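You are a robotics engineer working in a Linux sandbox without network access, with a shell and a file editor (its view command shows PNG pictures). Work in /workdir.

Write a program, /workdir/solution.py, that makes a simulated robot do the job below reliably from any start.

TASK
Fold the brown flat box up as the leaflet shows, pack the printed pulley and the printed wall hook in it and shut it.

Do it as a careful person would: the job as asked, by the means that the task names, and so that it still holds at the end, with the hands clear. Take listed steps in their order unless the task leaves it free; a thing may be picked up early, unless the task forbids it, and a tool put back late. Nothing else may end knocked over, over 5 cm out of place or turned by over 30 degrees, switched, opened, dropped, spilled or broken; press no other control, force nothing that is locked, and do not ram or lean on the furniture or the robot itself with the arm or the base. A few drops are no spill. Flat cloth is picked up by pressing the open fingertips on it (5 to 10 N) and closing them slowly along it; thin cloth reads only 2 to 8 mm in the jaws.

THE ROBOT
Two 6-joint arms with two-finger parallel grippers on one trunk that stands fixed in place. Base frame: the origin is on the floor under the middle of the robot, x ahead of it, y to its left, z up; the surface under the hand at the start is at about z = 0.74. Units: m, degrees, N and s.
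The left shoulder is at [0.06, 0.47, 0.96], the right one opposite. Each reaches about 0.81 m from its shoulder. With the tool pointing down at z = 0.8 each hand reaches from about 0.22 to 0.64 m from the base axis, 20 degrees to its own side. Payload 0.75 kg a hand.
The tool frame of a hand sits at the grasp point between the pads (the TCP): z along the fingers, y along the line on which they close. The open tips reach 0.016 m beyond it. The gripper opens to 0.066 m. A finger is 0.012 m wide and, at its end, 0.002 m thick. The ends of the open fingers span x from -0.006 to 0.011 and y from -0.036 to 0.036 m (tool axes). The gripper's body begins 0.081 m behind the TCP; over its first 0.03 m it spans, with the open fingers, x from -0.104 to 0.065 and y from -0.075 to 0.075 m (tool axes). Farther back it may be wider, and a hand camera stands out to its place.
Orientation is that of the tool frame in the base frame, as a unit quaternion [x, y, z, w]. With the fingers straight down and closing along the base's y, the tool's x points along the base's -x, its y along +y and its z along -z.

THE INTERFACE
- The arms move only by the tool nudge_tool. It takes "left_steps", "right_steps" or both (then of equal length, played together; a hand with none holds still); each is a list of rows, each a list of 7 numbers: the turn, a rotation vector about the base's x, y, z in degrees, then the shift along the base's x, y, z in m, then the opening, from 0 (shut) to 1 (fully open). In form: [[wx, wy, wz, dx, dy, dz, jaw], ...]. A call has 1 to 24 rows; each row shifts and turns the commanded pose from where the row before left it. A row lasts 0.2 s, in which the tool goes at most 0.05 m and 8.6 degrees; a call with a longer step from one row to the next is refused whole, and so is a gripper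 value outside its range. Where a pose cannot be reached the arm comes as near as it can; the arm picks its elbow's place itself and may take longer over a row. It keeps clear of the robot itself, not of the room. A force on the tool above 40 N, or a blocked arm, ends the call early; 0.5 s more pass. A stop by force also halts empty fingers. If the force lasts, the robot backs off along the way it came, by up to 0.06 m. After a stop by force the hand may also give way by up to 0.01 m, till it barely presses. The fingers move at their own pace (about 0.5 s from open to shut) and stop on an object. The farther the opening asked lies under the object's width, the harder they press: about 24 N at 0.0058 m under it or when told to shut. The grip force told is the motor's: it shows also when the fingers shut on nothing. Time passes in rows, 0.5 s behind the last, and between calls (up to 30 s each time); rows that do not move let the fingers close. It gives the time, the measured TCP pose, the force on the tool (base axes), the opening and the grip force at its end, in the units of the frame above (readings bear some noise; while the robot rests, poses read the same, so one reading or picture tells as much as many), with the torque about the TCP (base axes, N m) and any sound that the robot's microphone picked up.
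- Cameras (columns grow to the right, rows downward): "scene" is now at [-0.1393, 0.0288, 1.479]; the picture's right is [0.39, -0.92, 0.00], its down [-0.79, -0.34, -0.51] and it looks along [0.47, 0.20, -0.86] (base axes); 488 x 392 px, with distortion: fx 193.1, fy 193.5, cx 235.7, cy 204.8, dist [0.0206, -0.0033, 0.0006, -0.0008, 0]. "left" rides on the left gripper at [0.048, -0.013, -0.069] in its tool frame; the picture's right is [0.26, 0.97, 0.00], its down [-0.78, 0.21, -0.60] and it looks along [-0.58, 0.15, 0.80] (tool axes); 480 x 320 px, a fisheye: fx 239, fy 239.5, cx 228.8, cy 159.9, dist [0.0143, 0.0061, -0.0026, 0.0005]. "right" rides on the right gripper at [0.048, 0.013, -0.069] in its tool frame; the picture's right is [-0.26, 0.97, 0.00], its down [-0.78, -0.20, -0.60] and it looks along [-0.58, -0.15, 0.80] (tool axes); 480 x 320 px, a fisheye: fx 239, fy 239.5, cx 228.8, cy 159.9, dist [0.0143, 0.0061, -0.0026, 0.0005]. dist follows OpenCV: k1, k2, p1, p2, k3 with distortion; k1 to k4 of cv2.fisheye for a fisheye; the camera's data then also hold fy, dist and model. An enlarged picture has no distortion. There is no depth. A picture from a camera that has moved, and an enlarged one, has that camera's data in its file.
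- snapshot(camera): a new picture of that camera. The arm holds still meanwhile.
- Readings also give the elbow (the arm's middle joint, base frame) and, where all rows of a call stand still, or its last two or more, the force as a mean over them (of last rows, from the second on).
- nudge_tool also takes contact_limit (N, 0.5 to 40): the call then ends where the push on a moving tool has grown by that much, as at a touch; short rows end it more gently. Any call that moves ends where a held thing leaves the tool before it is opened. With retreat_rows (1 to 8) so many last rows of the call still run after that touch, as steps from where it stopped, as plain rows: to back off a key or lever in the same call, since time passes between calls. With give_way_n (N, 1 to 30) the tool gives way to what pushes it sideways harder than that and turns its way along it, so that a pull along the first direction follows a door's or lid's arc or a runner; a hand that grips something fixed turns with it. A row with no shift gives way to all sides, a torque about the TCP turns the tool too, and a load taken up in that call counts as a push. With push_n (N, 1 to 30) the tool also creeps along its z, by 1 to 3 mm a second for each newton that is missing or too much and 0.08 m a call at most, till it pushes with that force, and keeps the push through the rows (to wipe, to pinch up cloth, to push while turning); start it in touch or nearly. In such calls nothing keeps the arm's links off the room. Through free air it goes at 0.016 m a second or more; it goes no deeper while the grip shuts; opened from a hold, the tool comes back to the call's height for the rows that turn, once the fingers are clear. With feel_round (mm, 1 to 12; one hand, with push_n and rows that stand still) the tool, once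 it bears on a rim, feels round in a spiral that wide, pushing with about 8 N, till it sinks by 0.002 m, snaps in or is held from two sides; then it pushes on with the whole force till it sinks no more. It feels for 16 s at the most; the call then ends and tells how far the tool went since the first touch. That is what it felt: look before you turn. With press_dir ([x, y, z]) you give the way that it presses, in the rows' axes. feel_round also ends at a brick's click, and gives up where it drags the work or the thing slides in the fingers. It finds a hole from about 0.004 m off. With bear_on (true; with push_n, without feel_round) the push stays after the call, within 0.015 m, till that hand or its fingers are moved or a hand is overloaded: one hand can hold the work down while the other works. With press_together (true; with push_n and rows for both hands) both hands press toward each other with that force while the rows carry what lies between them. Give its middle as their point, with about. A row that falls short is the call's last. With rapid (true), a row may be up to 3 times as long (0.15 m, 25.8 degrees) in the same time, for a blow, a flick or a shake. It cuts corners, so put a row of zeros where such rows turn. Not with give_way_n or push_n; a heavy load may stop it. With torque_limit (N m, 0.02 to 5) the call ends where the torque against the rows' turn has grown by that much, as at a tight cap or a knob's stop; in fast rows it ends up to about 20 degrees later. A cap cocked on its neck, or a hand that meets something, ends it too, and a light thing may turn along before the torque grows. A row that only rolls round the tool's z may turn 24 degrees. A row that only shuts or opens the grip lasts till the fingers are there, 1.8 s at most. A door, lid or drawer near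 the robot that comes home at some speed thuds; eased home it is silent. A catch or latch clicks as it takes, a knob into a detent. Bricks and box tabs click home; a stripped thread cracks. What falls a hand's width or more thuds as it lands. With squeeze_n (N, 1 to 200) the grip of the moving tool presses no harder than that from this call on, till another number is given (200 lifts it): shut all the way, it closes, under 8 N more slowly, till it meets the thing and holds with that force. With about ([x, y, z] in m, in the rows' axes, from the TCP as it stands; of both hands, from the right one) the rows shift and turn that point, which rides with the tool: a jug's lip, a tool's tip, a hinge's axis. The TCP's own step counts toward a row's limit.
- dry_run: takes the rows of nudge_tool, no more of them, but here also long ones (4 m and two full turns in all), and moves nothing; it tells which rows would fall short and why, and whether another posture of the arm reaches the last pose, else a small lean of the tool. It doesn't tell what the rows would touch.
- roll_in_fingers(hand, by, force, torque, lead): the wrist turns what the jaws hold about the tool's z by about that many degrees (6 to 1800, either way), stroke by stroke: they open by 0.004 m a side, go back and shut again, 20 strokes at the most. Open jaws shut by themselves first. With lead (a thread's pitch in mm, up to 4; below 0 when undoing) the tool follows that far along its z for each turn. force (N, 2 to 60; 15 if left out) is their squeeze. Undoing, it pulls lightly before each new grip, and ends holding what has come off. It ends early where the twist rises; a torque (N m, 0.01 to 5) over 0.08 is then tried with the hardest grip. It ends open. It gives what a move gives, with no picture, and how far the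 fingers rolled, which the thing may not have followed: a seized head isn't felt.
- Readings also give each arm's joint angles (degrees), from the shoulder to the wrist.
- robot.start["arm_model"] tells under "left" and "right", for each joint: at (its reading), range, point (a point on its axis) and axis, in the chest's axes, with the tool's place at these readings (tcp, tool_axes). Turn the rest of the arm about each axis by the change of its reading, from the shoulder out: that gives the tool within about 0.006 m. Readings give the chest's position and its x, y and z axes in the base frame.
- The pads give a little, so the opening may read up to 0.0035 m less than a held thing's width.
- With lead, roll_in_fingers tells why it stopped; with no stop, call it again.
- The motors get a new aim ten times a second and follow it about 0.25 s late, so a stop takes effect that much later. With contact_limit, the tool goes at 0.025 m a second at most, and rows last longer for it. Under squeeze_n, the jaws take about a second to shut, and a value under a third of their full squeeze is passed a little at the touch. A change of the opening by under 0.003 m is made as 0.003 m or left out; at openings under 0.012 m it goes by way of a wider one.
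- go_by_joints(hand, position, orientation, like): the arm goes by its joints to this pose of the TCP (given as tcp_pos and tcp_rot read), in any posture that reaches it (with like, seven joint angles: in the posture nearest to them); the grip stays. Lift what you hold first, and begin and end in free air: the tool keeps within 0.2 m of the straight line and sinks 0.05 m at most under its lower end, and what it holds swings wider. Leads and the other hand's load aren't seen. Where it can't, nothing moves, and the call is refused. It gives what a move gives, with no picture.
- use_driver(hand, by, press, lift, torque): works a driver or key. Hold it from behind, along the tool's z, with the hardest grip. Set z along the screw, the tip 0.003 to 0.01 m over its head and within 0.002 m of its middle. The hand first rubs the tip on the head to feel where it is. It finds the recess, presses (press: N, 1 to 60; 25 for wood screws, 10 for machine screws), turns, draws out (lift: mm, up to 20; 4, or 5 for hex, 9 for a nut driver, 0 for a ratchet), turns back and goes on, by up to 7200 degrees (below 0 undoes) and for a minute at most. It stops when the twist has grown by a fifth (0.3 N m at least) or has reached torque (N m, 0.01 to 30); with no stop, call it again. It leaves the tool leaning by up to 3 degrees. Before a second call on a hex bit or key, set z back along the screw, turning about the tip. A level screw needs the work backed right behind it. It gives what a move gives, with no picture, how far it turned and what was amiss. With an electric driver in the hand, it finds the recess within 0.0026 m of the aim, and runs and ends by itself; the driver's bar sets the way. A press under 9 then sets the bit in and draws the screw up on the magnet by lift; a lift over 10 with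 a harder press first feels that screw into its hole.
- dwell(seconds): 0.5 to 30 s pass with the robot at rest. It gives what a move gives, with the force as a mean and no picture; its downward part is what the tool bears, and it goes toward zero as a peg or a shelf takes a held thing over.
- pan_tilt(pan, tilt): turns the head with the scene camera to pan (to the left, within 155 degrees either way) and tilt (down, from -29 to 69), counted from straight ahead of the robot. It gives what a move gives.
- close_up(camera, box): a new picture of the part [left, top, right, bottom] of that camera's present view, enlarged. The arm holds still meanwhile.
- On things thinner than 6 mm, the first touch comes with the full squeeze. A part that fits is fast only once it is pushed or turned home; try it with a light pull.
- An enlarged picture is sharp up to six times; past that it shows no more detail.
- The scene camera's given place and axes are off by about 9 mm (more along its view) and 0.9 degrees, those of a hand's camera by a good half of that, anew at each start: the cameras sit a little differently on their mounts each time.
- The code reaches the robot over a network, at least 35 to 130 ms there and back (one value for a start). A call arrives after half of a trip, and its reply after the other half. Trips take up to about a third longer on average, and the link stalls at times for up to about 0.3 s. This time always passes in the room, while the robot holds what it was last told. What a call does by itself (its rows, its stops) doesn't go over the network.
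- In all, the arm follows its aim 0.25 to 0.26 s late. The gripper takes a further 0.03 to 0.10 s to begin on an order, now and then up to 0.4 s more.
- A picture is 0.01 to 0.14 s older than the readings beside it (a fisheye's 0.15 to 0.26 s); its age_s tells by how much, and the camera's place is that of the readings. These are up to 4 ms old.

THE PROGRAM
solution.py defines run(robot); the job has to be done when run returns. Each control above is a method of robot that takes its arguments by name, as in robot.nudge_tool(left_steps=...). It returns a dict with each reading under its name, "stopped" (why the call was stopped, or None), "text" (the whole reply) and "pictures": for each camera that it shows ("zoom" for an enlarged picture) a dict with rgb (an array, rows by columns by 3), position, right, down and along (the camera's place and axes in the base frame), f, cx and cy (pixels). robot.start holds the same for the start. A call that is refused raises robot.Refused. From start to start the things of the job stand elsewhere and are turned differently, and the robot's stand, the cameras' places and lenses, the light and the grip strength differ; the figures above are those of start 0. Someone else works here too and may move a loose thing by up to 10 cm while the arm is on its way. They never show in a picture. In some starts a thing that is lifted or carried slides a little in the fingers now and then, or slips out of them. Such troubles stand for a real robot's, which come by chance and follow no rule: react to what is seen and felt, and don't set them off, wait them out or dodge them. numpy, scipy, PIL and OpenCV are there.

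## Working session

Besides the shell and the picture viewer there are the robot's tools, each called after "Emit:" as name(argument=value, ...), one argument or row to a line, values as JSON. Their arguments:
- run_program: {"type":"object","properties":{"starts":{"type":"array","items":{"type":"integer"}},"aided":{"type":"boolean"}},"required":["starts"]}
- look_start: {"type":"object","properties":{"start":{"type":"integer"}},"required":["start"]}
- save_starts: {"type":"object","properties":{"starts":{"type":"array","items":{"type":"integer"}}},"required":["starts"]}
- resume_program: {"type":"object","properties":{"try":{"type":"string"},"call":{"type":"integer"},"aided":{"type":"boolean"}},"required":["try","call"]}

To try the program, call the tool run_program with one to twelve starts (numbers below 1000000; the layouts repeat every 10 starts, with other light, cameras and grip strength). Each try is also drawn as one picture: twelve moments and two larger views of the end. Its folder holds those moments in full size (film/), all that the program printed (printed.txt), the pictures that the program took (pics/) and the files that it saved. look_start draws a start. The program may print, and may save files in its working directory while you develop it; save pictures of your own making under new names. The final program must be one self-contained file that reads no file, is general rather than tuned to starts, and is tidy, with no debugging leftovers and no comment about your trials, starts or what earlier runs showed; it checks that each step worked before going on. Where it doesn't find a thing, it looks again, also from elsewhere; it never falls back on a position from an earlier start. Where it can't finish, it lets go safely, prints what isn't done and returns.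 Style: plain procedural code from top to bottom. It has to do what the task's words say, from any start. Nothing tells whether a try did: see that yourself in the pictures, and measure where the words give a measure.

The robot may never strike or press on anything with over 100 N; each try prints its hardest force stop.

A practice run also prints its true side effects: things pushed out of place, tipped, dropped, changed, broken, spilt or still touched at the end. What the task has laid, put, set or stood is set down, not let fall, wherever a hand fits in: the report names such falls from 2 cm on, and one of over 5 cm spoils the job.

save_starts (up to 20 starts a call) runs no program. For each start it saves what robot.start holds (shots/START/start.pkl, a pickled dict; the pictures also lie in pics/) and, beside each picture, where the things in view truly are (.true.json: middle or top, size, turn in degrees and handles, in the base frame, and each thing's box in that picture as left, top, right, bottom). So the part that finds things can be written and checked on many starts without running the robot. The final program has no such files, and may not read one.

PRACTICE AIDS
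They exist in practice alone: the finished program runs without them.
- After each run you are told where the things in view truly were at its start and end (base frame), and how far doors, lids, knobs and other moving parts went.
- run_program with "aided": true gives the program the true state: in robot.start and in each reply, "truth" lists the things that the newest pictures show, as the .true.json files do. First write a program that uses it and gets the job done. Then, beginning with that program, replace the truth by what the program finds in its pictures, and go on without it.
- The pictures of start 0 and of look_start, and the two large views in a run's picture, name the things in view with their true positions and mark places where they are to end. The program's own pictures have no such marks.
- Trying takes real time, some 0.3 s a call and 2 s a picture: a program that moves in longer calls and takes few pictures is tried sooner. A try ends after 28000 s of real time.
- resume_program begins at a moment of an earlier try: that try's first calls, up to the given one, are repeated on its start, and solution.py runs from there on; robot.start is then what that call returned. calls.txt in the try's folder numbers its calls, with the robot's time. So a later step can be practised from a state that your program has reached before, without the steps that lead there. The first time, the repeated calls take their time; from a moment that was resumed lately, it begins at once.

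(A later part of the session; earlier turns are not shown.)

```bash
cd /workdir && cat src/c_model.py src/d_see.py
```

```text
# ---------------------------------------------------------------- the box as hinged panels
# Box frame: origin under the middle of the bottom, X toward the far side wall, Y toward the front wall, Z up.

def blank_panels():
    """name: (parent, a point of the crease, its axis, outline), all in the flat blank."""
    def mirrored(half):
        return half + [(-x, y) for x, y in half[::-1]]

    panels = {
        'bottom': (None, None, None, mirrored([(.0815, -.0767), (.0815, .0767)])),
        'front': ('bottom', (0, .0767), (1, 0), mirrored([(.082, .0767), (.082, .125)])),
        'top': ('front', (0, .125), (1, 0), mirrored([(.0785, .125), (.0785, .1316)])),
        'inner': ('top', (0, .1316), (1, 0),
                  mirrored([(.0785, .1316), (.0757, .178), (.062, .178), (.060, .181), (.029, .181), (.027, .178)])),
        'back': ('bottom', (0, -.0767), (-1, 0), mirrored([(.0805, -.1247), (.0805, -.0767)])),
        'lid': ('back', (0, -.1247), (-1, 0), mirrored([(.077, -.2676), (.077, -.1247)])),
        'flap': ('lid', (0, -.2676), (-1, 0), mirrored([(.060, -.308), (.0715, -.2676)]))}
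    side = [(.0815, -.0735), (.129, -.0735), (.129, .0735), (.0815, .0735)]
    front_ear = [(.084, .0735), (.127, .0735), (.127, .1135), (.117, .1333), (.084, .1333)]
    back_ear = [(.084, -.129), (.117, -.129), (.127, -.109), (.127, -.0735), (.084, -.0735)]
    wing = [(.077, -.2615), (.116, -.246), (.116, -.1755), (.109, -.161), (.101, -.149), (.092, -.139),
            (.084, -.1335), (.077, -.1315)]
    for where, s in (('far', 1), ('near', -1)):
        for name, parent, point, axis, outline in (
                ('side', 'bottom', (s * .0815, 0), (0, -s), side),
                ('front ear', where + ' side', (0, .0735), (1, 0), front_ear),
                ('back ear', where + ' side', (0, -.0735), (-1, 0), back_ear),
                ('wing', 'lid', (s * .077, 0), (0, -s), wing)):
            panels[where + ' ' + name] = (parent, point, axis, [(s * x, y) for x, y in outline][::s])
    return panels


PANELS = blank_panels()
THICK = 0.003


def cut_edges(step=0.005):
    """Points (x, y, outward nx, ny) along each panel's share of the blank's outline."""
    outlines = {name: np.array(panel[3], 'float32') for name, panel in PANELS.items()}
    edges = {}
    for name, outline in outlines.items():
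        points = []
        for a, b in zip(outline, np.roll(outline, -1, 0)):
            along = unit(b - a)
            out = np.array([along[1], -along[0]])
            n = int(np.linalg.norm(b - a) / step)
            for i in range(n):
                p = a + (b - a) * (i + 0.5) / n
                beyond = tuple(float(v) for v in 1000 * (p + 0.005 * out))
                if all(cv2.pointPolygonTest(1000 * o, beyond, False) < 0 for o in outlines.values()):
                    points.append([*p, *out])
        edges[name] = np.array(points).reshape(-1, 4)
    return edges


CUT_EDGES = cut_edges()


def panel_frames(folds):
    """For each panel the turn and shift that take it from the flat blank to where these folds put it."""
    frames = {'bottom': (np.eye(3), np.zeros(3))}
    for name, (parent, point, axis, _) in PANELS.items():
        if parent:
            R = turn(np.array([*axis, 0.0]) * folds.get(name, 0))
            c = np.array([*point, THICK / 2])
            A, a = frames[parent]
            frames[name] = (A @ R, A @ (c - R @ c) + a)
    return frames


def from_box(points, pose=None):
    x, y, yaw = S['box'] if pose is None else pose
    return np.asarray(points, float) @ rz(yaw).T + [x, y, TABLE]


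def to_box(points):
    x, y, yaw = S['box']
    return (np.asarray(points, float) - [x, y, TABLE]) @ rz(yaw)


def box_tool(azimuth, tilt, roll=0.0):
    return tool(S['box'][2] + azimuth, tilt, roll)


# ---------------------------------------------------------------- cameras

def camera_axes(pic):
    return np.column_stack([pic['right'], pic['down'], pic['along']])


def placed(pic, position, axes):
    return dict(pic, position=position, right=axes[:, 0], down=axes[:, 1], along=axes[:, 2])


def nudged(pic, x):
    """The picture with its camera shifted by x[:3] (mm) and turned by x[3:] (degrees)."""
    return placed(pic, pic['position'] + np.asarray(x[:3]) / 1000, turn(x[3:]) @ camera_axes(pic))


def on_hand(pic, zero, mount):
    """A hand camera's picture, placed by the joints' zeros and the mount's error."""
    hand, (p0, R0) = pic['hand'], pic['read']
    p, R = forward(hand, inverse(hand, p0, R0) + zero)
    return placed(pic, p + R @ (R0.T @ (pic['told'][0] - p0) + mount[:3] / 1000), R @ turn(mount[3:]) @ R0.T @ pic['told'][1])


def corrected(pic):
    if 'hand' in pic:
        return on_hand(pic, S['zero'][pic['hand']], S['mount'][pic['hand']])
    return nudged(placed(pic, *pic['told']), S['mount']['scene'])


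def take(camera, box=None):
    """A picture, or an enlarged part of one, with its camera where the calibration puts it."""
    if box is None:
        pic = note(S['robot'].snapshot(camera=camera))['pictures'][camera]
    else:
        pic = note(S['robot'].close_up(camera=camera, box=[int(round(v)) for v in box]))['pictures']['zoom']
    pic = dict(pic, told=(np.array(pic['position']), camera_axes(pic)))
    if camera in HANDS:
        pic.update(hand=camera, read=read_pose(camera))
    return corrected(pic)


def close_look(centre, half):
    """The scene camera's enlarged view of what lies within about `half` of a point."""
    scene = corrected(S['scene'])
    u, v = project(scene, centre)[0]
    k = half * scene['f'] / ((centre - scene['position']) @ scene['along'])
    height, width = scene['rgb'].shape[:2]
    wide = k * width / height
    u, v = np.clip(u, wide, width - wide), np.clip(v, k, height - k)
    return take('scene', [u - wide, v - k, u + wide, v + k])


def project(pic, points):
    x, y, z = ((np.atleast_2d(points) - pic['position']) @ camera_axes(pic)).T
    k = pic.get('dist')
    if pic.get('model') == 'fisheye':
        r = np.hypot(x, y) + 1e-12
        t = np.arctan2(r, z)
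        s = t * (1 + k[0] * t ** 2 + k[1] * t ** 4 + k[2] * t ** 6 + k[3] * t ** 8) / r
        a, b = x * s, y * s
    else:
        z = np.maximum(z, 1e-4)
        a, b = x / z, y / z
        if k is not None:
            r2 = a * a + b * b
            s = 1 + k[0] * r2 + k[1] * r2 ** 2 + k[4] * r2 ** 3
            a, b = (a * s + 2 * k[2] * a * b + k[3] * (r2 + 2 * a * a),
                    b * s + k[2] * (r2 + 2 * b * b) + 2 * k[3] * a * b)
    return np.column_stack([pic['cx'] + pic['f'] * a, pic['cy'] + pic.get('fy', pic['f']) * b])


def sample(image, uv):
    uv = np.clip(uv, -1e4, 1e4).astype('float32')
    return cv2.remap(image, uv[..., 0], uv[..., 1], cv2.INTER_LINEAR, borderValue=(np.nan,) * 4)


def top_view(pic, xs, ys, z):
    """The picture's colours on a level grid (rows along x, columns along y)."""
    X, Y = np.meshgrid(xs, ys, indexing='ij')
    uv = project(pic, np.column_stack([X.ravel(), Y.ravel(), np.full(X.size, z)]))
    return sample(pic['rgb'].astype('float32'), uv.reshape(*X.shape, 2))


def brownness(pic):
    if 'brown' not in pic:
        rgb = cv2.GaussianBlur(pic['rgb'].astype('float32'), (0, 0), 0.8)
        brown = rgb[..., 0] - rgb[..., 2]
        if 'hand' in pic:
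            dark = (rgb.sum(2) < 0.3 * np.percentile(rgb.sum(2), 80)).astype('uint8')
            dark = cv2.dilate(cv2.morphologyEx(dark, cv2.MORPH_OPEN, np.ones((7, 7))), np.ones((5, 5)))
            brown[dark > 0] = np.nan
        pic['brown'] = brown
    return pic['brown']


def flat_outline(names):
    """Points on the upper cut edges of these flat panels, and points just outside them (box frame)."""
    e = np.vstack([CUT_EDGES[n] for n in names])
    points = np.column_stack([e[:, :2], np.full(len(e), THICK)])
    return points, np.column_stack([e[:, 2:], np.zeros(len(e))])


def find_outline(pic, points, outward, reach):
    """Where the card's colour ends, within `reach` pixels across each outline point: pixels, normals, found."""
    brown = brownness(pic)
    uv = project(pic, points)
    along = project(pic, points + 0.001 * np.cross(UP, outward)) - uv
    normal = np.column_stack([along[:, 1], -along[:, 0]])
    normal /= np.linalg.norm(normal, axis=1)[:, None] + 1e-9
    normal *= np.sign(((project(pic, points + 0.001 * outward) - uv) * normal).sum(1))[:, None]
    s = np.arange(-reach - 2, reach + 2.01, 0.5)
    profile = sample(brown, uv[:, None] + s[None, :, None] * normal[:, None])
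    fall, s = np.nan_to_num(profile[:, :-6] - profile[:, 6:]), s[3:-3]
    peaks = (fall >= np.roll(fall, 1, 1)) & (fall >= np.roll(fall, -1, 1))
    i = 1 + (fall * peaks * (1 - 0.3 * np.abs(s) / reach))[:, 1:-1].argmax(1)
    a, b, c = (fall[np.arange(len(uv)), i + d] for d in (-1, 0, 1))
    offset = s[i] + 0.5 * np.clip(0.5 * (a - c) / np.minimum(a - 2 * b + c, -1e-6), -1, 1)
    found = (b > 0.22 * (np.nanpercentile(brown, 90) - np.nanpercentile(brown, 10))) & (b >= a) & (b >= c)
    return uv + offset[:, None] * normal, normal, found


def outline_errors(pic, points, match):
    pixels, normal, found = match
    return ((project(pic, points[found]) - pixels[found]) * normal[found]).sum(1)


def fit_flat(pic, names, pose, reaches, doubt=0.0):
    """The pose that lays these flat panels' outline on a picture whose distance is in doubt, and how many points agree."""
    points, outward = flat_outline(names)
    scale, x = np.array([0.001, 0.001, 0.3]), np.zeros(4)

    def view(x):
        return nudged(pic, np.r_[doubt * x[3] * pic['along'], 0, 0, 0]), from_box(points, pose + x[:3] * scale)

    for reach in reaches:
        match = find_outline(*view(x), outward @ rz(pose[2]).T, reach)
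        fit = least_squares(lambda x: np.r_[outline_errors(*view(x), match), 0.05 * x], x, loss='cauchy', f_scale=max(reach / 5, 0.7))
        x = fit.x
    return pose + x[:3] * scale, int((np.abs(fit.fun[:-4]) < 3).sum())


def search_blank(scene):
    """The flat blank's rough pose: where its shape best covers brown and is ringed by something else."""
    cell = 0.005
    xs, ys = np.arange(-0.1, 1.05, cell), np.arange(-0.85, 0.85, cell)
    r, g, b = np.nan_to_num(top_view(scene, xs, ys, TABLE)).transpose(2, 0, 1)
    warmth = (r - b) / (r + g + b + 30)
    low, high = np.percentile(warmth[70:150, 100:240], [20, 92])
    card = (np.clip((warmth - low) / (high - low), 0, 1) * (g < r) * (g > b)).astype('float32')
    best = (-1, None)
    for yaw in range(-180, 180, 4):
        shape = np.zeros((141, 141), 'uint8')
        for panel in PANELS.values():
            corners = np.array(panel[3]) @ rz(yaw)[:2, :2].T / cell + 70
            cv2.fillPoly(shape, [np.round(corners[:, ::-1]).astype('int32')], 1)
        ring = cv2.dilate(shape, np.ones((7, 7))) - shape
        score = cv2.matchTemplate(card, (shape / shape.sum() - ring / ring.sum()).astype('float32'), cv2.TM_CCORR)
        i, j = np.unravel_index(score.argmax(), score.shape)
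        if score[i, j] > best[0]:
            best = (score[i, j], (xs[i + 70], ys[j + 70], yaw))
    return best


def locate_blank():
    for pan, tilt in ((None, None), (-15, 55), (15, 45)):
        if pan is not None:
            note(S['robot'].pan_tilt(pan=pan, tilt=tilt))
        S['scene'] = take('scene')
        score, pose = search_blank(S['scene'])
        if score > 0.3:
            pic = close_look(from_box([0, -0.06, 0], pose), 0.24)
            S['box'], agree = fit_flat(pic, PANELS, pose, (20, 14, 8, 4), doubt=1)
            if agree > 100:
                return pic
    raise Failed('the flat box was not found')


def fit_camera(pic, points, outward, reaches):
    """The outline's pixels in a picture whose camera may stand well off its told place."""
    x = np.zeros(6)
    for reach in reaches:
        match = find_outline(nudged(pic, x), points, outward, reach)
        x = least_squares(lambda x: np.r_[outline_errors(nudged(pic, x), points, match), x / [15, 15, 15, 4, 4, 4] * reach / 6],
                          x, loss='cauchy', f_scale=max(reach / 5, 0.5)).x
    pixels, normal, found = match
    found[found] = np.abs(outline_errors(nudged(pic, x), points, match)) < 0.8
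    return pixels, normal, found


def calibration_views(hand):
    """Joint angles from which a hand's camera sees the blank, with the wrist turned in different ways."""
    side = 1 if hand == 'left' else -1
    centre = from_box([0, -0.05, 0])
    views = []
    for roll, tilt, lean, height in ((0, 35, 0, 0.23), (-60, 25, 30, 0.17), (-110, 30, -10, 0.21), (-40, 10, -40, 0.15),
                                     (30, 40, -35, 0.14), (100, 30, 15, 0.20), (70, 15, 45, 0.15), (0, 45, 35, 0.17)):
        bearing = heading(centre - SHOULDER[hand])
        R = tool(bearing + side * lean, tilt, side * roll)
        sight = R @ unit([-0.4, 0, 0.9])
        p = centre + sight * (height + 0.07) / min(sight[2], -0.75) - R @ [0.048, 0, -0.069]
        p[2] = TABLE + height
        p[0] = np.clip(p[0], 0.30 + 0.1 * R[0, 2], 0.52)
        for _ in range(40):
            q = joints_for(hand, p, R)
            if q[1] < 60 and q[2] > 35:
                break
            p[:2] -= 0.01 * unit((p - SHOULDER[hand])[:2])
        if joint_margin(q) > 5:
            views.append(q)
    return views


def fingertip_pixels(pics):
    """The corners of the two open fingertips in a hand's pictures: the tops of what stays dark in all of them."""
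    grey = np.median([pic['rgb'].mean(2) for pic in pics], axis=0).astype('float32')
    grey = cv2.resize(grey, None, fx=4, fy=4, interpolation=cv2.INTER_CUBIC)
    dark = cv2.morphologyEx((grey < 0.6 * np.median(grey[:400])).astype('uint8'), cv2.MORPH_OPEN, np.ones((3, 3)))
    _, labels = cv2.connectedComponents(dark)
    pixels = []
    for s, middle in zip((-1, 1), project(pics[0], finger_points(pics[0], [0.005, 0.042, -0.01]))):
        v, u = np.nonzero(labels == labels[int(4 * middle[1]), int(4 * middle[0])])
        top = np.argmin(v + 0.5 * s * u)
        pixels.append([(u[top] + 0.5) / 4 - 0.5, (v[top] + 0.5) / 4 - 0.5])
    return np.array(pixels)


def finger_points(pic, point):
    """A point of one open finger and its twin on the other, where they were when the picture was taken."""
    p, R = forward(pic['hand'], inverse(pic['hand'], *pic['read']) + S['zero'][pic['hand']])
    return p + (np.array([[1, -1, 1], [1, 1, 1]]) * point) @ R.T


def adjust_cameras(shots, tips):
    """Fit joint zeros, camera mounts and the blank's pose to the outlines and fingertips that the pictures show."""
    points, _ = flat_outline(PANELS)
    pose, axes = S['box'].copy(), S['scene']['told'][1]
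    spread = np.r_[np.tile([0.8, 0.8, 0.8, 2.5, 2.5, 4, 4, 4, 4, 0.4, 0.4, 0.4], 2), 6, 6, 16, 0.7, 0.7, 0.7]

    def unpack(x):
        for i, hand in enumerate(HANDS):
            S['zero'][hand], S['mount'][hand] = x[12 * i:12 * i + 6], x[12 * i + 6:12 * i + 12]
        S['mount']['scene'] = np.r_[axes @ x[24:27], x[27:30]]
        S['box'] = pose + x[30:] * [0.001, 0.001, 0.3]

    def errors(x):
        unpack(x)
        return np.concatenate([outline_errors(corrected(pic), from_box(points), match)[::2] / 1.5 for pic, match in shots]
                              + [(project(corrected(pic), finger_points(pic, TIP_CORNER)) - pixels).ravel() / 0.8 for pic, pixels in tips]
                              + [x[:30] / spread, x[30:] / 30])

    start = np.r_[S['zero']['left'], S['mount']['left'], S['zero']['right'], S['mount']['right'],
                  S['mount']['scene'][:3] @ axes, S['mount']['scene'][3:], 0, 0, 0]
    unpack(least_squares(errors, start, loss='soft_l1', x_scale='jac', max_nfev=25).x)
    return [np.sqrt(np.mean(outline_errors(corrected(pic), from_box(points), match) ** 2)) for pic, match in shots]


def calibrate():
    """Use the flat blank as a target to find the joints' zeros and where the three cameras really sit."""
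    points, outward = flat_outline(PANELS)
    for _ in range(4):
        before = locate_blank()
        pose = S['box'].copy()
        pics = [before]
        for hand in HANDS:
            for q in calibration_views(hand):
                swing({hand: q}, OPENING, rest=3)
                pics.append(take(hand))
            swing({hand: park_joints(hand)})
        pics.append(locate_blank())
        if np.all(np.abs(S['box'] - pose) < [0.002, 0.002, 0.5]):
            break
    else:
        raise Failed('the flat box did not lie still')
    seen = [[pic for pic in pics if pic.get('hand') == hand] for hand in HANDS]
    tips = [(own[0], fingertip_pixels(own)) for own in seen]
    for reaches in ((40, 25, 14, 7, 3), (8, 4, 2)):
        shots = [(pic, fit_camera(corrected(pic), from_box(points), outward @ rz(S['box'][2]).T,
                                  reaches if 'hand' in pic else (14, 7, 3))) for pic in pics]
        shots = [shot for shot in shots if shot[1][2].sum() > 50]
        errors = adjust_cameras(shots, tips)
    for hand in HANDS:
        hold_joints(hand, S['aim'][hand])
    for hand in HANDS:
        if sum(e < 2 and shot[0].get('hand') == hand for e, shot in zip(errors, shots)) < 4:
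            raise Failed('the %s hand camera could not be calibrated' % hand)
    for pic in (pics[-1], seen[0][0], seen[1][0]):
        learn_colours(corrected(pic))
    learn_clutter()


def begin(robot):
    S.clear()
    S.update(robot=robot, reading=robot.start, aim={}, goal={}, way={}, command={}, doubt={}, opening=dict.fromkeys(HANDS, OPENING),
             folds={}, colours={}, clutter=False, clicks=0,
             zero={hand: np.zeros(6) for hand in HANDS}, mount={camera: np.zeros(6) for camera in (*HANDS, 'scene')})
    for hand in HANDS:
        S['way'][hand] = np.array([0, 0.3, 0, 0, 0, 0])
        S['command'][hand] = command_for(hand, read_joints(hand), S['way'][hand])
        hold_joints(hand, read_joints(hand))
    swing({hand: park_joints(hand) for hand in HANDS})
    note(robot.pan_tilt(pan=0, tilt=52))
```

```bash
cd /workdir && cat src/d_see2.py; cat dev/dbg.py dev/mk.sh dev/s.sh dev/g.sh dev/reach.py
```

```text
# ---------------------------------------------------------------- seeing the half-folded box and the parts
# Every picture is laid out on the table's plane, where a thing covers the shadow that it casts from the camera.

CELL = 0.0015
GRID = np.arange(0.15, 0.85, CELL), np.arange(-0.55, 0.45, CELL)
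SLABS = {name: np.array([(x, y, z) for x, y in panel[3] for z in (0, THICK)]) for name, panel in PANELS.items()}


def cast(eye, points):
    """Where the rays from a camera through these points meet the table."""
    rays = points - eye
    return eye[:2] + rays[:, :2] * (TABLE - eye[2]) / np.minimum(rays[:, 2:], -0.02)


def shadow(eye, pose, frames):
    mask = np.zeros((len(GRID[0]), len(GRID[1])), 'uint8')
    for name, (A, a) in frames.items():
        cells = (cast(eye, from_box(SLABS[name] @ A.T + a, pose)) - [GRID[0][0], GRID[1][0]]) / CELL
        cv2.fillConvexPoly(mask, cv2.convexHull(np.round(16 * cells[:, ::-1]).astype('int32')), 1, shift=4)
    return mask


def table_colours(pic):
    rgb = top_view(dict(pic, rgb=cv2.GaussianBlur(pic['rgb'], (0, 0), 0.8)), *GRID, TABLE)
    r, g, b = np.nan_to_num(rgb).transpose(2, 0, 1)
    return (r - b) / (r + g + b + 30), r + g + b, g < 0.9 * b


def learn_colours(pic):
    """How warm the table and the card look to this camera, and how bright the card is."""
    warmth, bright, _ = table_colours(pic)
    card = shadow(pic['position'], S['box'], panel_frames({}))
    lit = bright > 0.4 * np.percentile(bright[card > 0], 90)
    around, card = (cv2.dilate(card, np.ones((21, 21))) > card) & lit, (card > 0) & lit
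    S['colours'][pic.get('hand', 'scene')] = np.percentile(warmth[around], 35), np.median(warmth[card]), np.median(bright[card])


def card_votes(pic):
    """+1 where the picture shows card, -1 where it shows something else, 0 where it cannot tell."""
    table, card, usual = S['colours'][pic.get('hand', 'scene')]
    warmth, bright, purple = table_colours(pic)
    votes = np.clip(4 * ((warmth - table) / (card - table) - 0.55), -1, 1)
    dark = cv2.morphologyEx(((bright < 0.55 * usual) & (votes < 0)).astype('uint8'), cv2.MORPH_OPEN, np.ones((3, 3)))
    votes[(dark > 0) | (bright < 0.25 * usual) | purple | S['clutter']] = 0
    return votes.astype('float32')


def learn_clutter():
    """Leave out the places around the flat box that could be taken for card, such as the floor."""
    scene = corrected(S['scene'])
    blank = cv2.dilate(shadow(scene['position'], S['box'], panel_frames({})), np.ones((15, 15)))
    S['clutter'] = cv2.dilate(((card_votes(scene) > -0.3) & (blank == 0)).astype('uint8'), np.ones((7, 7))) > 0


def match_box(pics, free=(), steps=(8, 4, 2, 1, 0.5)):
    """The pose and the free folds whose shadows cover the card best, and how well their rims agree (1 at best)."""
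    views = [(pic['position'], card_votes(pic)) for pic in pics]
    scale = np.array([0.001, 0.001, 0.4] + [1.0] * len(free))

    def shadows(x):
        frames = panel_frames({**S['folds'], **dict(zip(free, x[3:]))})
        return [(shadow(eye, x[:3], frames), votes) for eye, votes in views]

    def score(x):
        return sum(cv2.mean(votes, mask)[0] * cv2.countNonZero(mask) for mask, votes in shadows(x))

    x = np.r_[S['box'], [S['folds'].get(name, 0) for name in free]]
    for step in steps:
        best, improved = score(x), True
        while improved:
            improved = False
            for move in step * np.vstack([np.diag(scale), -np.diag(scale)]):
                while (tried := score(x + move)) > best:
                    x, best, improved = x + move, tried, True
        if step == 8:
            for i in range(3, len(x)):
                x = max((np.r_[x[:i], angle, x[i + 1:]] for angle in (x[i], *range(0, 101, 10))), key=score)
    mask, votes = shadows(x)[0]
    inner, outer = mask > cv2.erode(mask, np.ones((11, 11))), cv2.dilate(mask, np.ones((11, 11))) > mask
    agree = (votes[inner].sum() - votes[outer].sum()) / (np.abs(votes[inner | outer]).sum() + 100)
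    return x[:3], dict(zip(free, x[3:])), agree


def box_picture(half=0.22):
    return close_look(from_box([0, -0.06, 0.03]), half)


def away(pose, distance, degrees):
    return np.linalg.norm(S['box'][:2] - pose[:2]) > distance or abs(S['box'][2] - pose[2]) > degrees


def lid_folds():
    """Once the back wall is up, it and the lid stand free."""
    return ('back', 'lid') if S['folds'].get('back') else ()


def locate():
    """Find the box's pose anew; while its lid lies flat, the lid's cut edges tell it best."""
    free = lid_folds()
    for half in (0.22, 0.26, 0.3, 0.22):
        pic, before = box_picture(half), S['box']
        S['box'], folds, agree = match_box([pic], free)
        if agree > 0.6 and not away(before, 0.03, 10):
            S['folds'].update(folds)
            if not free:
                flat = [name for name, (A, _) in panel_frames(S['folds']).items() if A[2, 2] > 0.999]
                S['box'], _ = fit_flat(pic, flat, S['box'], (8, 4))
            return
    raise Failed('the box was not found')


def watch_box():
    if away(match_box([box_picture()], steps=(4, 2, 1))[0], 0.007, 3):
        raise Failed('the box has moved')


def check_fold(name, least, *hands):
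    """Measure a fold with the scene camera and the cameras of these hands."""
    free = dict.fromkeys((*lid_folds(), name))
    angle = match_box([box_picture()] + [take(hand) for hand in hands], free, (8, 4, 2))[1][name]
    if angle < least:
        S['folds'][name] = max(angle, 0)
        raise Failed('the %s stands at only %.0f degrees' % (name, angle))


# name: the outline, the place to grip it and the width there. The hook is gripped across its x.
PARTS = {'pulley': (0.025 * np.array([rz(a)[0, :2] for a in range(0, 360, 15)]), (0, 0), 0.05),
         'wall hook': (np.array([(-36, -18), (36, -18), (36, 18), (7, 18), (7, 11), (29, 11), (29, -3), (21, -11), (-36, -11)]) / 1000,
                       (-0.014, -0.0145), 0.007)}
PART_HEIGHT = 0.019


def part_colour(name, rgb):
    r, g, b = np.nan_to_num(rgb).transpose(2, 0, 1)
    if name == 'pulley':
        return (np.minimum(g, b) - r > 0.08 * (r + g + b) + 4) & (b > 0.78 * g) & (g > 0.8 * b)
    return (np.minimum(r, b) - g > 0.05 * (r + g + b) + 3) & (b > 0.6 * r) & (r > 0.6 * b)


def fit_part(name, pic, near, reach):
    """A part's place, turn and side up within `reach` of a point, and how well its shape fits there."""
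    cell, size = 0.001, 70
    xs, ys = (c + np.arange(-reach - size * cell, reach + size * cell, cell) for c in near[:2])
    seen = part_colour(name, top_view(pic, xs, ys, TABLE)).astype('float32')
    seen = cv2.morphologyEx(seen, cv2.MORPH_CLOSE, np.ones((5, 5)))
    best = dict(fit=0.0)
    for yaw, mirror in [(0, 1)] if name == 'pulley' else [(yaw, mirror) for yaw in range(0, 360, 4) for mirror in (1, -1)]:
        outline, shape = near[:2] + (PARTS[name][0] * [1, mirror]) @ rz(yaw)[:2, :2].T, np.zeros((2 * size + 1, 2 * size + 1), 'uint8')
        for z in np.linspace(TABLE, TABLE + PART_HEIGHT, 6):
            corners = (cast(pic['position'], np.column_stack([outline, np.full(len(outline), z)])) - near[:2]) / cell + size
            cv2.fillPoly(shape, [np.round(16 * corners[:, ::-1]).astype('int32')], 1, shift=4)
        shared = cv2.matchTemplate(seen, shape.astype('float32'), cv2.TM_CCORR)
        i, j = np.unravel_index(shared.argmax(), shared.shape)
        fit = shared[i, j] / (shape.sum() + seen[i:i + 2 * size + 1, j:j + 2 * size + 1].sum() - shared[i, j])
        if fit > best['fit']:
            best = dict(fit=fit, place=np.array([xs[i + size], ys[j + size], TABLE]), yaw=yaw, mirror=mirror)
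    return best


def search_part(name, pic):
    """The patch of a picture that is most like the part in colour and shape."""
    cell = 0.003
    xs, ys = np.arange(0.24, 0.80, cell), np.arange(-0.42, 0.42, cell)
    seen = part_colour(name, top_view(pic, xs, ys, TABLE + PART_HEIGHT / 2)).astype('uint8')
    _, _, stats, middles = cv2.connectedComponentsWithStats(seen)
    areas, parts = stats[1:, 4] * cell ** 2, [dict(fit=0.0)]
    for k in [k for k in np.argsort(np.abs(areas - 0.0024)) if 0.0003 < areas[k] < 0.005][:2]:
        near = np.array([xs[0] + cell * middles[k + 1, 1], ys[0] + cell * middles[k + 1, 0], TABLE])
        parts.append(fit_part(name, pic if 'hand' in pic else close_look(near, 0.09), near, 0.03))
    return max(parts, key=lambda part: part['fit'])


def find_part(name):
    """Look for a part with the scene camera; if that does not show it whole, with each hand's camera too."""
    parts = [search_part(name, close_look(np.array([0.52, 0, TABLE]), 0.32))]
    for hand, x, y, azimuth in (('right', 0.52, -0.25, 60), ('left', 0.52, 0.25, -60), ('right', 0.36, -0.36, 0), ('left', 0.36, 0.16, -90)):
        if parts[-1]['fit'] > 0.65:
            break
        swing({hand: joints_for(hand, np.array([x, y, 1.0]), tool(azimuth, 0))}, OPENING, rest=3)
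        parts.append(search_part(name, take(hand)))
        stand_back(hand)
    part = max(parts, key=lambda part: part['fit'])
    if part['fit'] < 0.35:
        raise Failed('the %s was not found' % name)
    return part

# ======== development aids
import builtins, pickle, glob, time
np.set_printoptions(precision=4,suppress=True,linewidth=200)
D={'n':0,'truth':{}}
def print(*a,**k):
    with open('log.txt','a') as f: builtins.print(*a,file=f,**k)
_note=note
def note(r):
    D['n']+=1
    for t in r.get('truth',[]): D['truth'][t['name'].replace('brown flat box ','')]=t
    if 'clock' in r:
        extra=[l for l in r['text'].split('\n') if not l.startswith(('stops so far','clock','left_','right_','chest','head pan','left joints allow','right joints allow'))]
        if extra: print('   !',D['n'],[e[:230] for e in extra])
    return _note(r)
SHORT={'right side':'sN','left side':'sF','right front ear':'fN','left front ear':'fF','right back ear':'bN','left back ear':'bF','front wall':'F','wall top':'T','inner wall':'I','back wall':'B','lid':'L','right lid wing':'wN','left lid wing':'wF','lid flap':'P'}
def fm(v,k=1,d=0): return '['+' '.join(f'{x*k:.{d}f}' for x in v)+']'
def truebox():
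    b=D['truth']['brown flat box']; return np.array([*b['centre'][:2],(b['yaw'])%360-180])
def tstate(ang=None):
    T=D['truth']; b=T.get('brown flat box')
    if not b: return ''
    return ' '.join(['box',fm(to_box(b['centre']),1000),f"{truebox()[2]-S['box'][2]:.0f}/{b['tilt']}"]+[f"{s}={T[n]['now']:.0f}" for n,s in SHORT.items() if n in T and (s in ang.split() if ang else abs(T[n]['now'])>1.5)])
def show(h,tag='',ang=None,point=TIP):
    save(D['n'],True); p,R,_=S['goal'][h]; t=tip_at(h,point)
    print(D['n'],tag,h[0],'tip',fm(to_box(t),1000),'err',fm(to_box(t)-to_box(p+R@point),1000),'F',fm(np.array(S['reading'][h+'_force'])@rz(S['box'][2])),tstate(ang))
def save(tag,quiet=False):
    a={k:v for k,v in S.items() if k not in('robot','dbg')}
    a['reading']={k:v for k,v in a['reading'].items() if k not in('pictures','truth')}
    if 'scene' in a: a['scene']={k:(v if k!='rgb' else v.shape) for k,v in a['scene'].items() if k!='brown'}
    pickle.dump((a,D),open(f'state_{tag}.pkl','wb'))
    if not quiet: print('SAVED',tag,'call',D['n'])
def load(robot,run,tag):
    st=open('/workdir/dev/start.txt').read().strip() if False else '*'
    a,b=pickle.load(open(glob.glob(f'/workdir/runs/{run}*/state_{tag}.pkl')[0],'rb')); S.update(a); S.setdefault('doubt',{}); D.update(b); S['robot']=robot
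    if isinstance(S['scene']['rgb'],tuple): S['scene']['rgb']=np.zeros(S['scene']['rgb'],'uint8')
bp=lambda *p: from_box(p)
def look(X=0,Y=0,half=0.14): return close_look(bp(X,Y,0.03),half)
def bR(az,tilt,lean=0,roll=0):
    return rz(S['box'][2]) @ ry(lean) @ tool(az,tilt,roll)
def goto(hand,p,R,point=TIP,opening=None):
    swing({hand:joints_for(hand,p,R,point)},opening)

import sys as _sys
def where(skip=('line','attempt','wait','play','swing','where','_w','report','run','<module>','<lambda>')):
    f=_sys._getframe(1); out=[]
    while f:
        if f.f_code.co_name in globals() and f.f_code.co_name not in skip: out.append((f.f_code.co_name,f.f_lineno-f.f_code.co_firstlineno))
        f=f.f_back
    return out
_line,_wait,_locate,_standback=line,wait,locate,stand_back
def _changes():
    T=D['truth']; b=T.get('brown flat box'); last=D.setdefault('last',{})
    if not b: return ''
    o=[]
    for n,s in SHORT.items():
        if n in T and s in D.get('ang','').split(): last[s]=T[n]['now']; o.append(f"{s}={last[s]:.1f}")
        elif n in T and abs(T[n]['now']-last.get(s,0))>1.5: last[s]=T[n]['now']; o.append(f"{s}={last[s]:.0f}")
    return ' '.join(['box',fm(to_box(b['centre']),1000),f"{(truebox()[2]-S['box'][2]+180)%360-180:.0f}/{b['tilt']:.0f}"]+o)
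def line(hand,ways,point=TIP,rest=0,**o):
    t=_line(hand,ways,point,rest,**o); w=where() or [('run',0)]
    if not S.get('offline'):
        save(D['n'],True)
        if w[0][0] not in D.get('quiet',('fly','stand_back','let_go')):
            p,R,_=S['goal'][hand]; a=tip_at(hand,point); r=S['reading']
            print(D['n'],'%s:%d'%w[0],hand[0],fm(to_box(a),1000),'e',fm(to_box(a)-to_box(p+R@point),1000),'F',fm(np.array(r[hand+'_force'])@rz(S['box'][2])),f"g{gap(hand)*1000:.1f}/{r[hand+'_grasp_force']:.0f}",_changes())
            if D.get('film') and w[0][0] in D['film']: look(*D.get('at',(0,0,0.16)))
    return t
def locate(*a,**k):
    r=_locate(*a,**k) if not S.get('offline') else 999
    if not S.get('offline'): save(D['n'],True); print(D['n'],'located',fm(S['box'],1,3),r,tstate(),'t=%.0f'%S['reading']['clock'])
    return r

_check_fold,_watch,_match,_perform,_find_part,_plan=check_fold,watch_box,match_box,perform,find_part,plan_grip
def match_box(pics,free=(),*a,**k):
    r=_match(pics,free,*a,**k); T=D['truth']
    if 'brown flat box' in T:
        tb=truebox(); d=(r[0]-tb); d[2]=(d[2]+180)%360-180
        print(D['n'],'  match',len(pics),fm(d*[1000,1000,1],1,1),{n:int(v) for n,v in r[1].items()},'%.2f'%r[2])
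    else: print(D['n'],'  match',len(pics),fm(r[0],1,3),{n:int(v) for n,v in r[1].items()},'%.2f'%r[2])
    return r
def perform(what,*a):
    D['todo']=what; save(D['n'],True); print('==',D['n'],what,'t=%.0f'%S['reading']['clock'],tstate())
    return _perform(what,*a)
def find_part(name):
    p=_find_part(name); t=D['truth'].get('printed '+name)
    print(D['n'],'found',name,fm(p['place'][:2],1,3),p['yaw'],p['mirror'],'%.2f'%p['fit'],t and (t['centre'],t['yaw'],t['tilt'])); return p
def plan_grip(name,part):
    r=_plan(name,part)
    if not S.get('offline'): print(D['n'],'plan',*r[:3],fm(r[3],1000))
    return r
def go_on(robot,run,tag,first=None,last=None,steps=None):
    load(robot,run,tag); names=[s[0] for s in STEPS]
    i=names.index(D['todo']) if first is None else first
    for st in STEPS[i:last]:
        if not perform(*st): print('GAVE UP'); break
    print('== end',D['n'],'t=%.0f'%S['reading']['clock'],tstate()); save(D['n'],True)
_run=run
def run(robot):
    _run(robot); print('== end',D['n'],'t=%.0f'%S['reading']['clock'],tstate())
_together=together
def together(ways,point):
    _together(ways,point)
    if not S.get('offline'):
        w=where(skip=('together','where'))[0]; r=S['reading']
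        print(D['n'],'%s:%d'%w,*[f"{h[0]} {fm(to_box(tip_at(h,point)),1000)} e {fm(to_box(tip_at(h,point))-to_box(S['goal'][h][0]+S['goal'][h][1]@point),1000)} F {fm(np.array(r[h+'_force'])@rz(S['box'][2]))}" for h in HANDS],_changes())
def upto(robot,last):
    begin(robot); calibrate()
    for st in STEPS[:last]:
        if not perform(*st): print('GAVE UP'); break
    print('== end',D['n'],'t=%.0f'%S['reading']['clock'],tstate()); save(D['n'],True)
#!/bin/bash
cd /workdir; cat src/*.py dev/dbg.py - > solution.py
#!/bin/bash
# summary of the last N runs
cd /workdir; for d in $(ls -d runs/* | tail -${1:-1}); do echo "#### $d"; python3 - $d <<'PY'
import sys,re
out=[]
for l in open(sys.argv[1]+'/log.txt'):
    l=l.rstrip()
    if l.startswith('=='):
        m=re.match(r'== (\d+) (.*) t=(\d+)',l)
        out.append('['+m.group(1)+' '+' '.join(m.group(2).replace('fold the ','').replace(' the','').split()[:2])+']' if m else '\n'+l)
    elif re.search('Try|Stop|Not done|While|stopped|GAVE|FAILED|packed',l) and 'left the tool' not in l: out.append('\n   '+l[:150]+'\n')
    elif 'heard' in l: out.append(re.search('heard: ([^\']*)',l).group(1)[:30])
    elif re.search(r'match [23]',l): out.append(re.search(r'\{.*\}',l).group(0).split(': ')[-1][:-1])
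    elif ' plan ' in l: out.append('plan:'+'/'.join(l.split()[2:5]))
    elif ' found ' in l: out.append('f'+l.split('] ')[1].split()[2])
print(' '.join(out))
PY
done
#!/bin/bash
cd /workdir; d=$(ls -d runs/* | tail -1); echo $d; grep -v "match" $d/log.txt | sed 's/ run:0//' | cut -c1-${1:-170}
# offline: joint margins of every step under perturbations
exec(open('/workdir/dev/off.py').read())
import collections
rng=np.random.default_rng(0)
class R0:
    def __getattr__(s,k): return lambda **a: dict(S['reading'],text='',stopped=None)
REC=collections.defaultdict(list)
def note(r): return r
def play(tracks,rest=0,**o):
    w=where(skip=('line','wait','play','swing','where','together','fly','rise','<module>'))
    for h,tr in tracks.items():
        for q,o in tr:
            m=np.minimum(q-JOINT_LOW,JOINT_HIGH-q); p,Rm=forward(h,q+S['zero'][h]); H=p+(HULL+END)@Rm.T
            REC[cur].append((m.min(),h,int(m.argmin())+1,w[0] if w else '',np.maximum(H[:,0]-0.21,H[:,2]-0.81).min(),H[:,2].min()-TABLE))
        q,o=tr[-1]; S['aim'][h]=q; S['opening'][h]=o; p,Rm=forward(h,q)
        S['reading'].update({h+'_tcp_pos':p,h+'_tcp_rot':Rotation.from_matrix(Rm).as_quat(),h+'_finger_gap':max(o,0.005),h+'_grasp_force':20*(o<0.003)+2})
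    S['clicks']+=1
_jm=joint_margin
def line_track(hand,ways,point=TIP,_f=line_track):
    global joint_margin
    joint_margin=lambda q:9
    try: return _f(hand,ways,point)
    finally: joint_margin=_jm
joints_near=joints_for
def locate(): pass
watch_box=locate
def check_fold(*a): pass
def learn_command(*a): pass
FOLDS={6:dict(inner=90),7:dict(inner=90,back=42,lid=0),12:dict(inner=90,back=42,lid=0),5:dict(top=20,front=54)}
def trial(i,pose=None,n=24,dp=0.011,da=4.2):
    global cur
    st=STEPS[i]; cur=i; REC[i]=[]; worst=[]
    for k in range(n):
        S.clear(); S.update(offline=True,robot=R0(),reading={},aim={},goal={},way={},command={},doubt={},opening=dict.fromkeys(HANDS,OPENING),clicks=0,
            zero={h:rng.uniform(-1,1,6)*[1.2,.6,.6,4,4,5.5] for h in HANDS},folds=dict(FOLDS.get(i if i<7 else 7,{})))
        if 'back' in S['folds']: S['folds'].update(back=rng.uniform(35,48))
        a=rng.uniform(0,6.3); S['box']=np.array(pose or st[1])+[dp*np.cos(a),dp*np.sin(a),da*rng.choice([-1,1])]
        for h in HANDS: hold_joints(h,inverse(h,np.array([0.38,0.27*SIDE[h]-0.07,0.98]),tool(-60*SIDE[h],10))); play({h:[(S['aim'][h],OPENING)]})
        n0=len(REC[i]); st[2](*st[3:]); worst.append(min(r[0] for r in REC[i][n0:]))
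    d={}
    for m,h,j,w,room,low in REC[i]:
        k=(h,j,w); d[k]=min(d.get(k,99),m)
    b=min(REC[i],key=lambda r:r[4])
    return '%d %s bad %d/%d body %.0f %s low %.0f | '%(i,st[0][9:],sum(w<0 for w in worst),n,1000*b[4],b[3],1000*min(r[5] for r in REC[i]))+'; '.join('%s j%d %s:%d %.0f'%(k[0][0],k[1],*k[2],v) for k,v in sorted(d.items(),key=lambda kv:kv[1])[:4] if k[2])
if __name__=='__main__' and len(sys.argv)>1:
    for i in sys.argv[1:]: print(trial(int(i)))
```

```bash
cd /workdir && ls runs | tail -10; dev/s.sh 8 | cut -c1-260
```

```text
086_start7
087_start7
088_start0
088_start1
088_start3
088_start4
088_start5
088_start6
088_start7
088_start9
#### runs/088_start0
[40 near side] 105 [96 far side] 83 [163 back ears] [186 front ears] [239 front wall] 54 [270 lock front] click, click 94 
      ! 307 ['stopped in row 14 (left hand): the force on the tool passed its limit at 42 N (the readings are from after the stop); the commanded pose is
 
   Trying to lock the front wall: a move ended early: stopped in row 14 (left hand): the force on the tool passed its limit at 42 N (the readings are fro
 94 92 [353 back wall] 0 [382 far wing] 94 [405 near wing] 130 [426 flap in] 58 [438 pack pulley] f0.95 plan:left/30/0 f0.96 plan:left/0/0 f0.93 [475 pack wall] f0.89 plan:right/35/0 f0.90 plan:right/30/180 f0.88 plan:right/20/180 f0.89 plan:right/0/180 f0.89 
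   The box is folded, packed and shut.
 
== end 588 t=1113 box [-1 36 1] 1/0 sN=90 sF=90 fN=90 fF=90 bN=89 bF=89 F=89 T=91 I=89 B=88 L=94 wN=90 wF=93 P=84
#### runs/088_start1
[40 near side] 141 [111 far side] 83 [178 back ears] [201 front ears] [254 front wall] 54 [285 lock front] 60 
   Trying to lock the front wall: the front stands at only 60 degrees.
 
   Trying to lock the front wall: the inner wall jammed.
 
   Trying to lock the front wall: the inner wall jammed.
 
   Trying to lock the front wall: the inner wall jammed.
 
   Not done: lock the front wall, fold the back wall up, fold the far wing in, fold the near wing in, fold the flap in, pack the pulley, pack the wall ho
 
== end 444 t=786 box [-8 12 1] 1/0 sN=83 sF=83 fN=82 fF=82 bN=84 bF=88 F=54 T=38 I=74
#### runs/088_start3
[40 near side] 85 [96 far side] 81 [152 back ears] [175 front ears] [213 front wall] 54 [244 lock front] 
   Trying to lock the front wall: the inner wall jammed.
 
   Trying to lock the front wall: the inner wall jammed.
 
   Trying to lock the front wall: the inner wall jammed.
 
   Trying to lock the front wall: the inner wall jammed.
 
   Not done: lock the front wall, fold the back wall up, fold the far wing in, fold the near wing in, fold the flap in, pack the pulley, pack the wall ho
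 
== end 418 t=706 box [0 -13 2] -0/0 sN=77 sF=72 fN=78 fF=75 bN=83 bF=88 F=53 T=14 I=10
#### runs/088_start4
[40 near side] 81 [111 far side] 80 [167 back ears] [190 front ears] [228 front wall] 54 [259 lock front] 
   Trying to lock the front wall: the inner wall jammed.
 
   Trying to lock the front wall: the inner wall jammed.
 
   Trying to lock the front wall: the inner wall jammed.
 
   Trying to lock the front wall: the inner wall jammed.
 
   Not done: lock the front wall, fold the back wall up, fold the far wing in, fold the near wing in, fold the flap in, pack the pulley, pack the wall ho
 
== end 431 t=732 box [5 -16 2] 0/0 sN=76 sF=76 fN=78 fF=77 bN=84 bF=87 F=53 T=14 I=11
#### runs/088_start5
[40 near side] 85 [96 far side] 82 [141 back ears] [164 front ears] [202 front wall] 54 [233 lock front] 
   Trying to lock the front wall: the inner wall jammed.
 
   Trying to lock the front wall: the inner wall jammed.
 
   Trying to lock the front wall: the inner wall jammed.
 
   Trying to lock the front wall: the inner wall jammed.
 
   Not done: lock the front wall, fold the back wall up, fold the far wing in, fold the near wing in, fold the flap in, pack the pulley, pack the wall ho
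 
== end 406 t=688 box [4 -18 1] 1/0 sN=76 sF=76 fN=78 fF=77 bN=84 bF=87 F=53 T=11 I=12
#### runs/088_start6
[40 near side] 86 [96 far side] 83 [152 back ears] [175 front ears] [213 front wall] 54 [255 lock front] 
   Trying to lock the front wall: the box has moved.
 
   Trying to lock the front wall: the box has moved.
 
   Trying to lock the front wall: the box has moved.
 
   Trying to lock the front wall: the box has moved.
 
   Not done: lock the front wall, fold the back wall up, fold the far wing in, fold the near wing in, fold the flap in, pack the pulley, pack the wall ho
 
== end 310 t=533 box [4 2 2] -0/0 sN=76 sF=76 fN=74 fF=76 bN=86 bF=87 F=45 T=20 I=12
#### runs/088_start7
[40 near side] 81 [100 far side] 83 [156 back ears] [179 front ears] [217 front wall] 54 [248 lock front] 
   Trying to lock the front wall: the box has moved.
 
   Trying to lock the front wall: the box has moved.
 
   Trying to lock the front wall: the box has moved.
 
   Trying to lock the front wall: the box has moved.
 
   Not done: lock the front wall, fold the back wall up, fold the far wing in, fold the near wing in, fold the flap in, pack the pulley, pack the wall ho
 
== end 303 t=513 box [-0 2 2] -0/0 sN=76 sF=76 fN=73 fF=76 bN=86 bF=88 F=44 T=17 I=17
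#### runs/088_start9
[40 near side] 
      ! 88 ['stopped in row 1 (right hand): the force on the tool passed its limit at 40 N (the readings are from after the stop); the commanded pose is 
 
   Trying to fold the near side up: a move ended early: stopped in row 1 (right hand): the force on the tool passed its limit at 40 N (the readings are f
 85 [123 far side] 81 [190 back ears] [228 front ears] [266 front wall] 54 [312 lock front] click, click 92 92 [357 back wall] 0 [386 far wing] 96 [409 near wing] 132 [431 flap in] 60 [443 pack pulley] f0.94 plan:left/10/0 f0.92 [467 pack wall] f0.92 plan:righ
   Trying to shut the lid: the flap stands at only 66 degrees.
 
   Trying to shut the lid: the front wall is not between the fingers.
 
   Trying to shut the lid: the front wall is not between the fingers.
 88 80 
   The box is folded, packed and shut.
 
== end 603 t=1168 box [-5 28 1] 1/0 sN=90 sF=90 fN=90 fF=90 bN=89 bF=89 F=90 T=90 I=91 B=88 L=95 wN=93 wF=94 P=83
```

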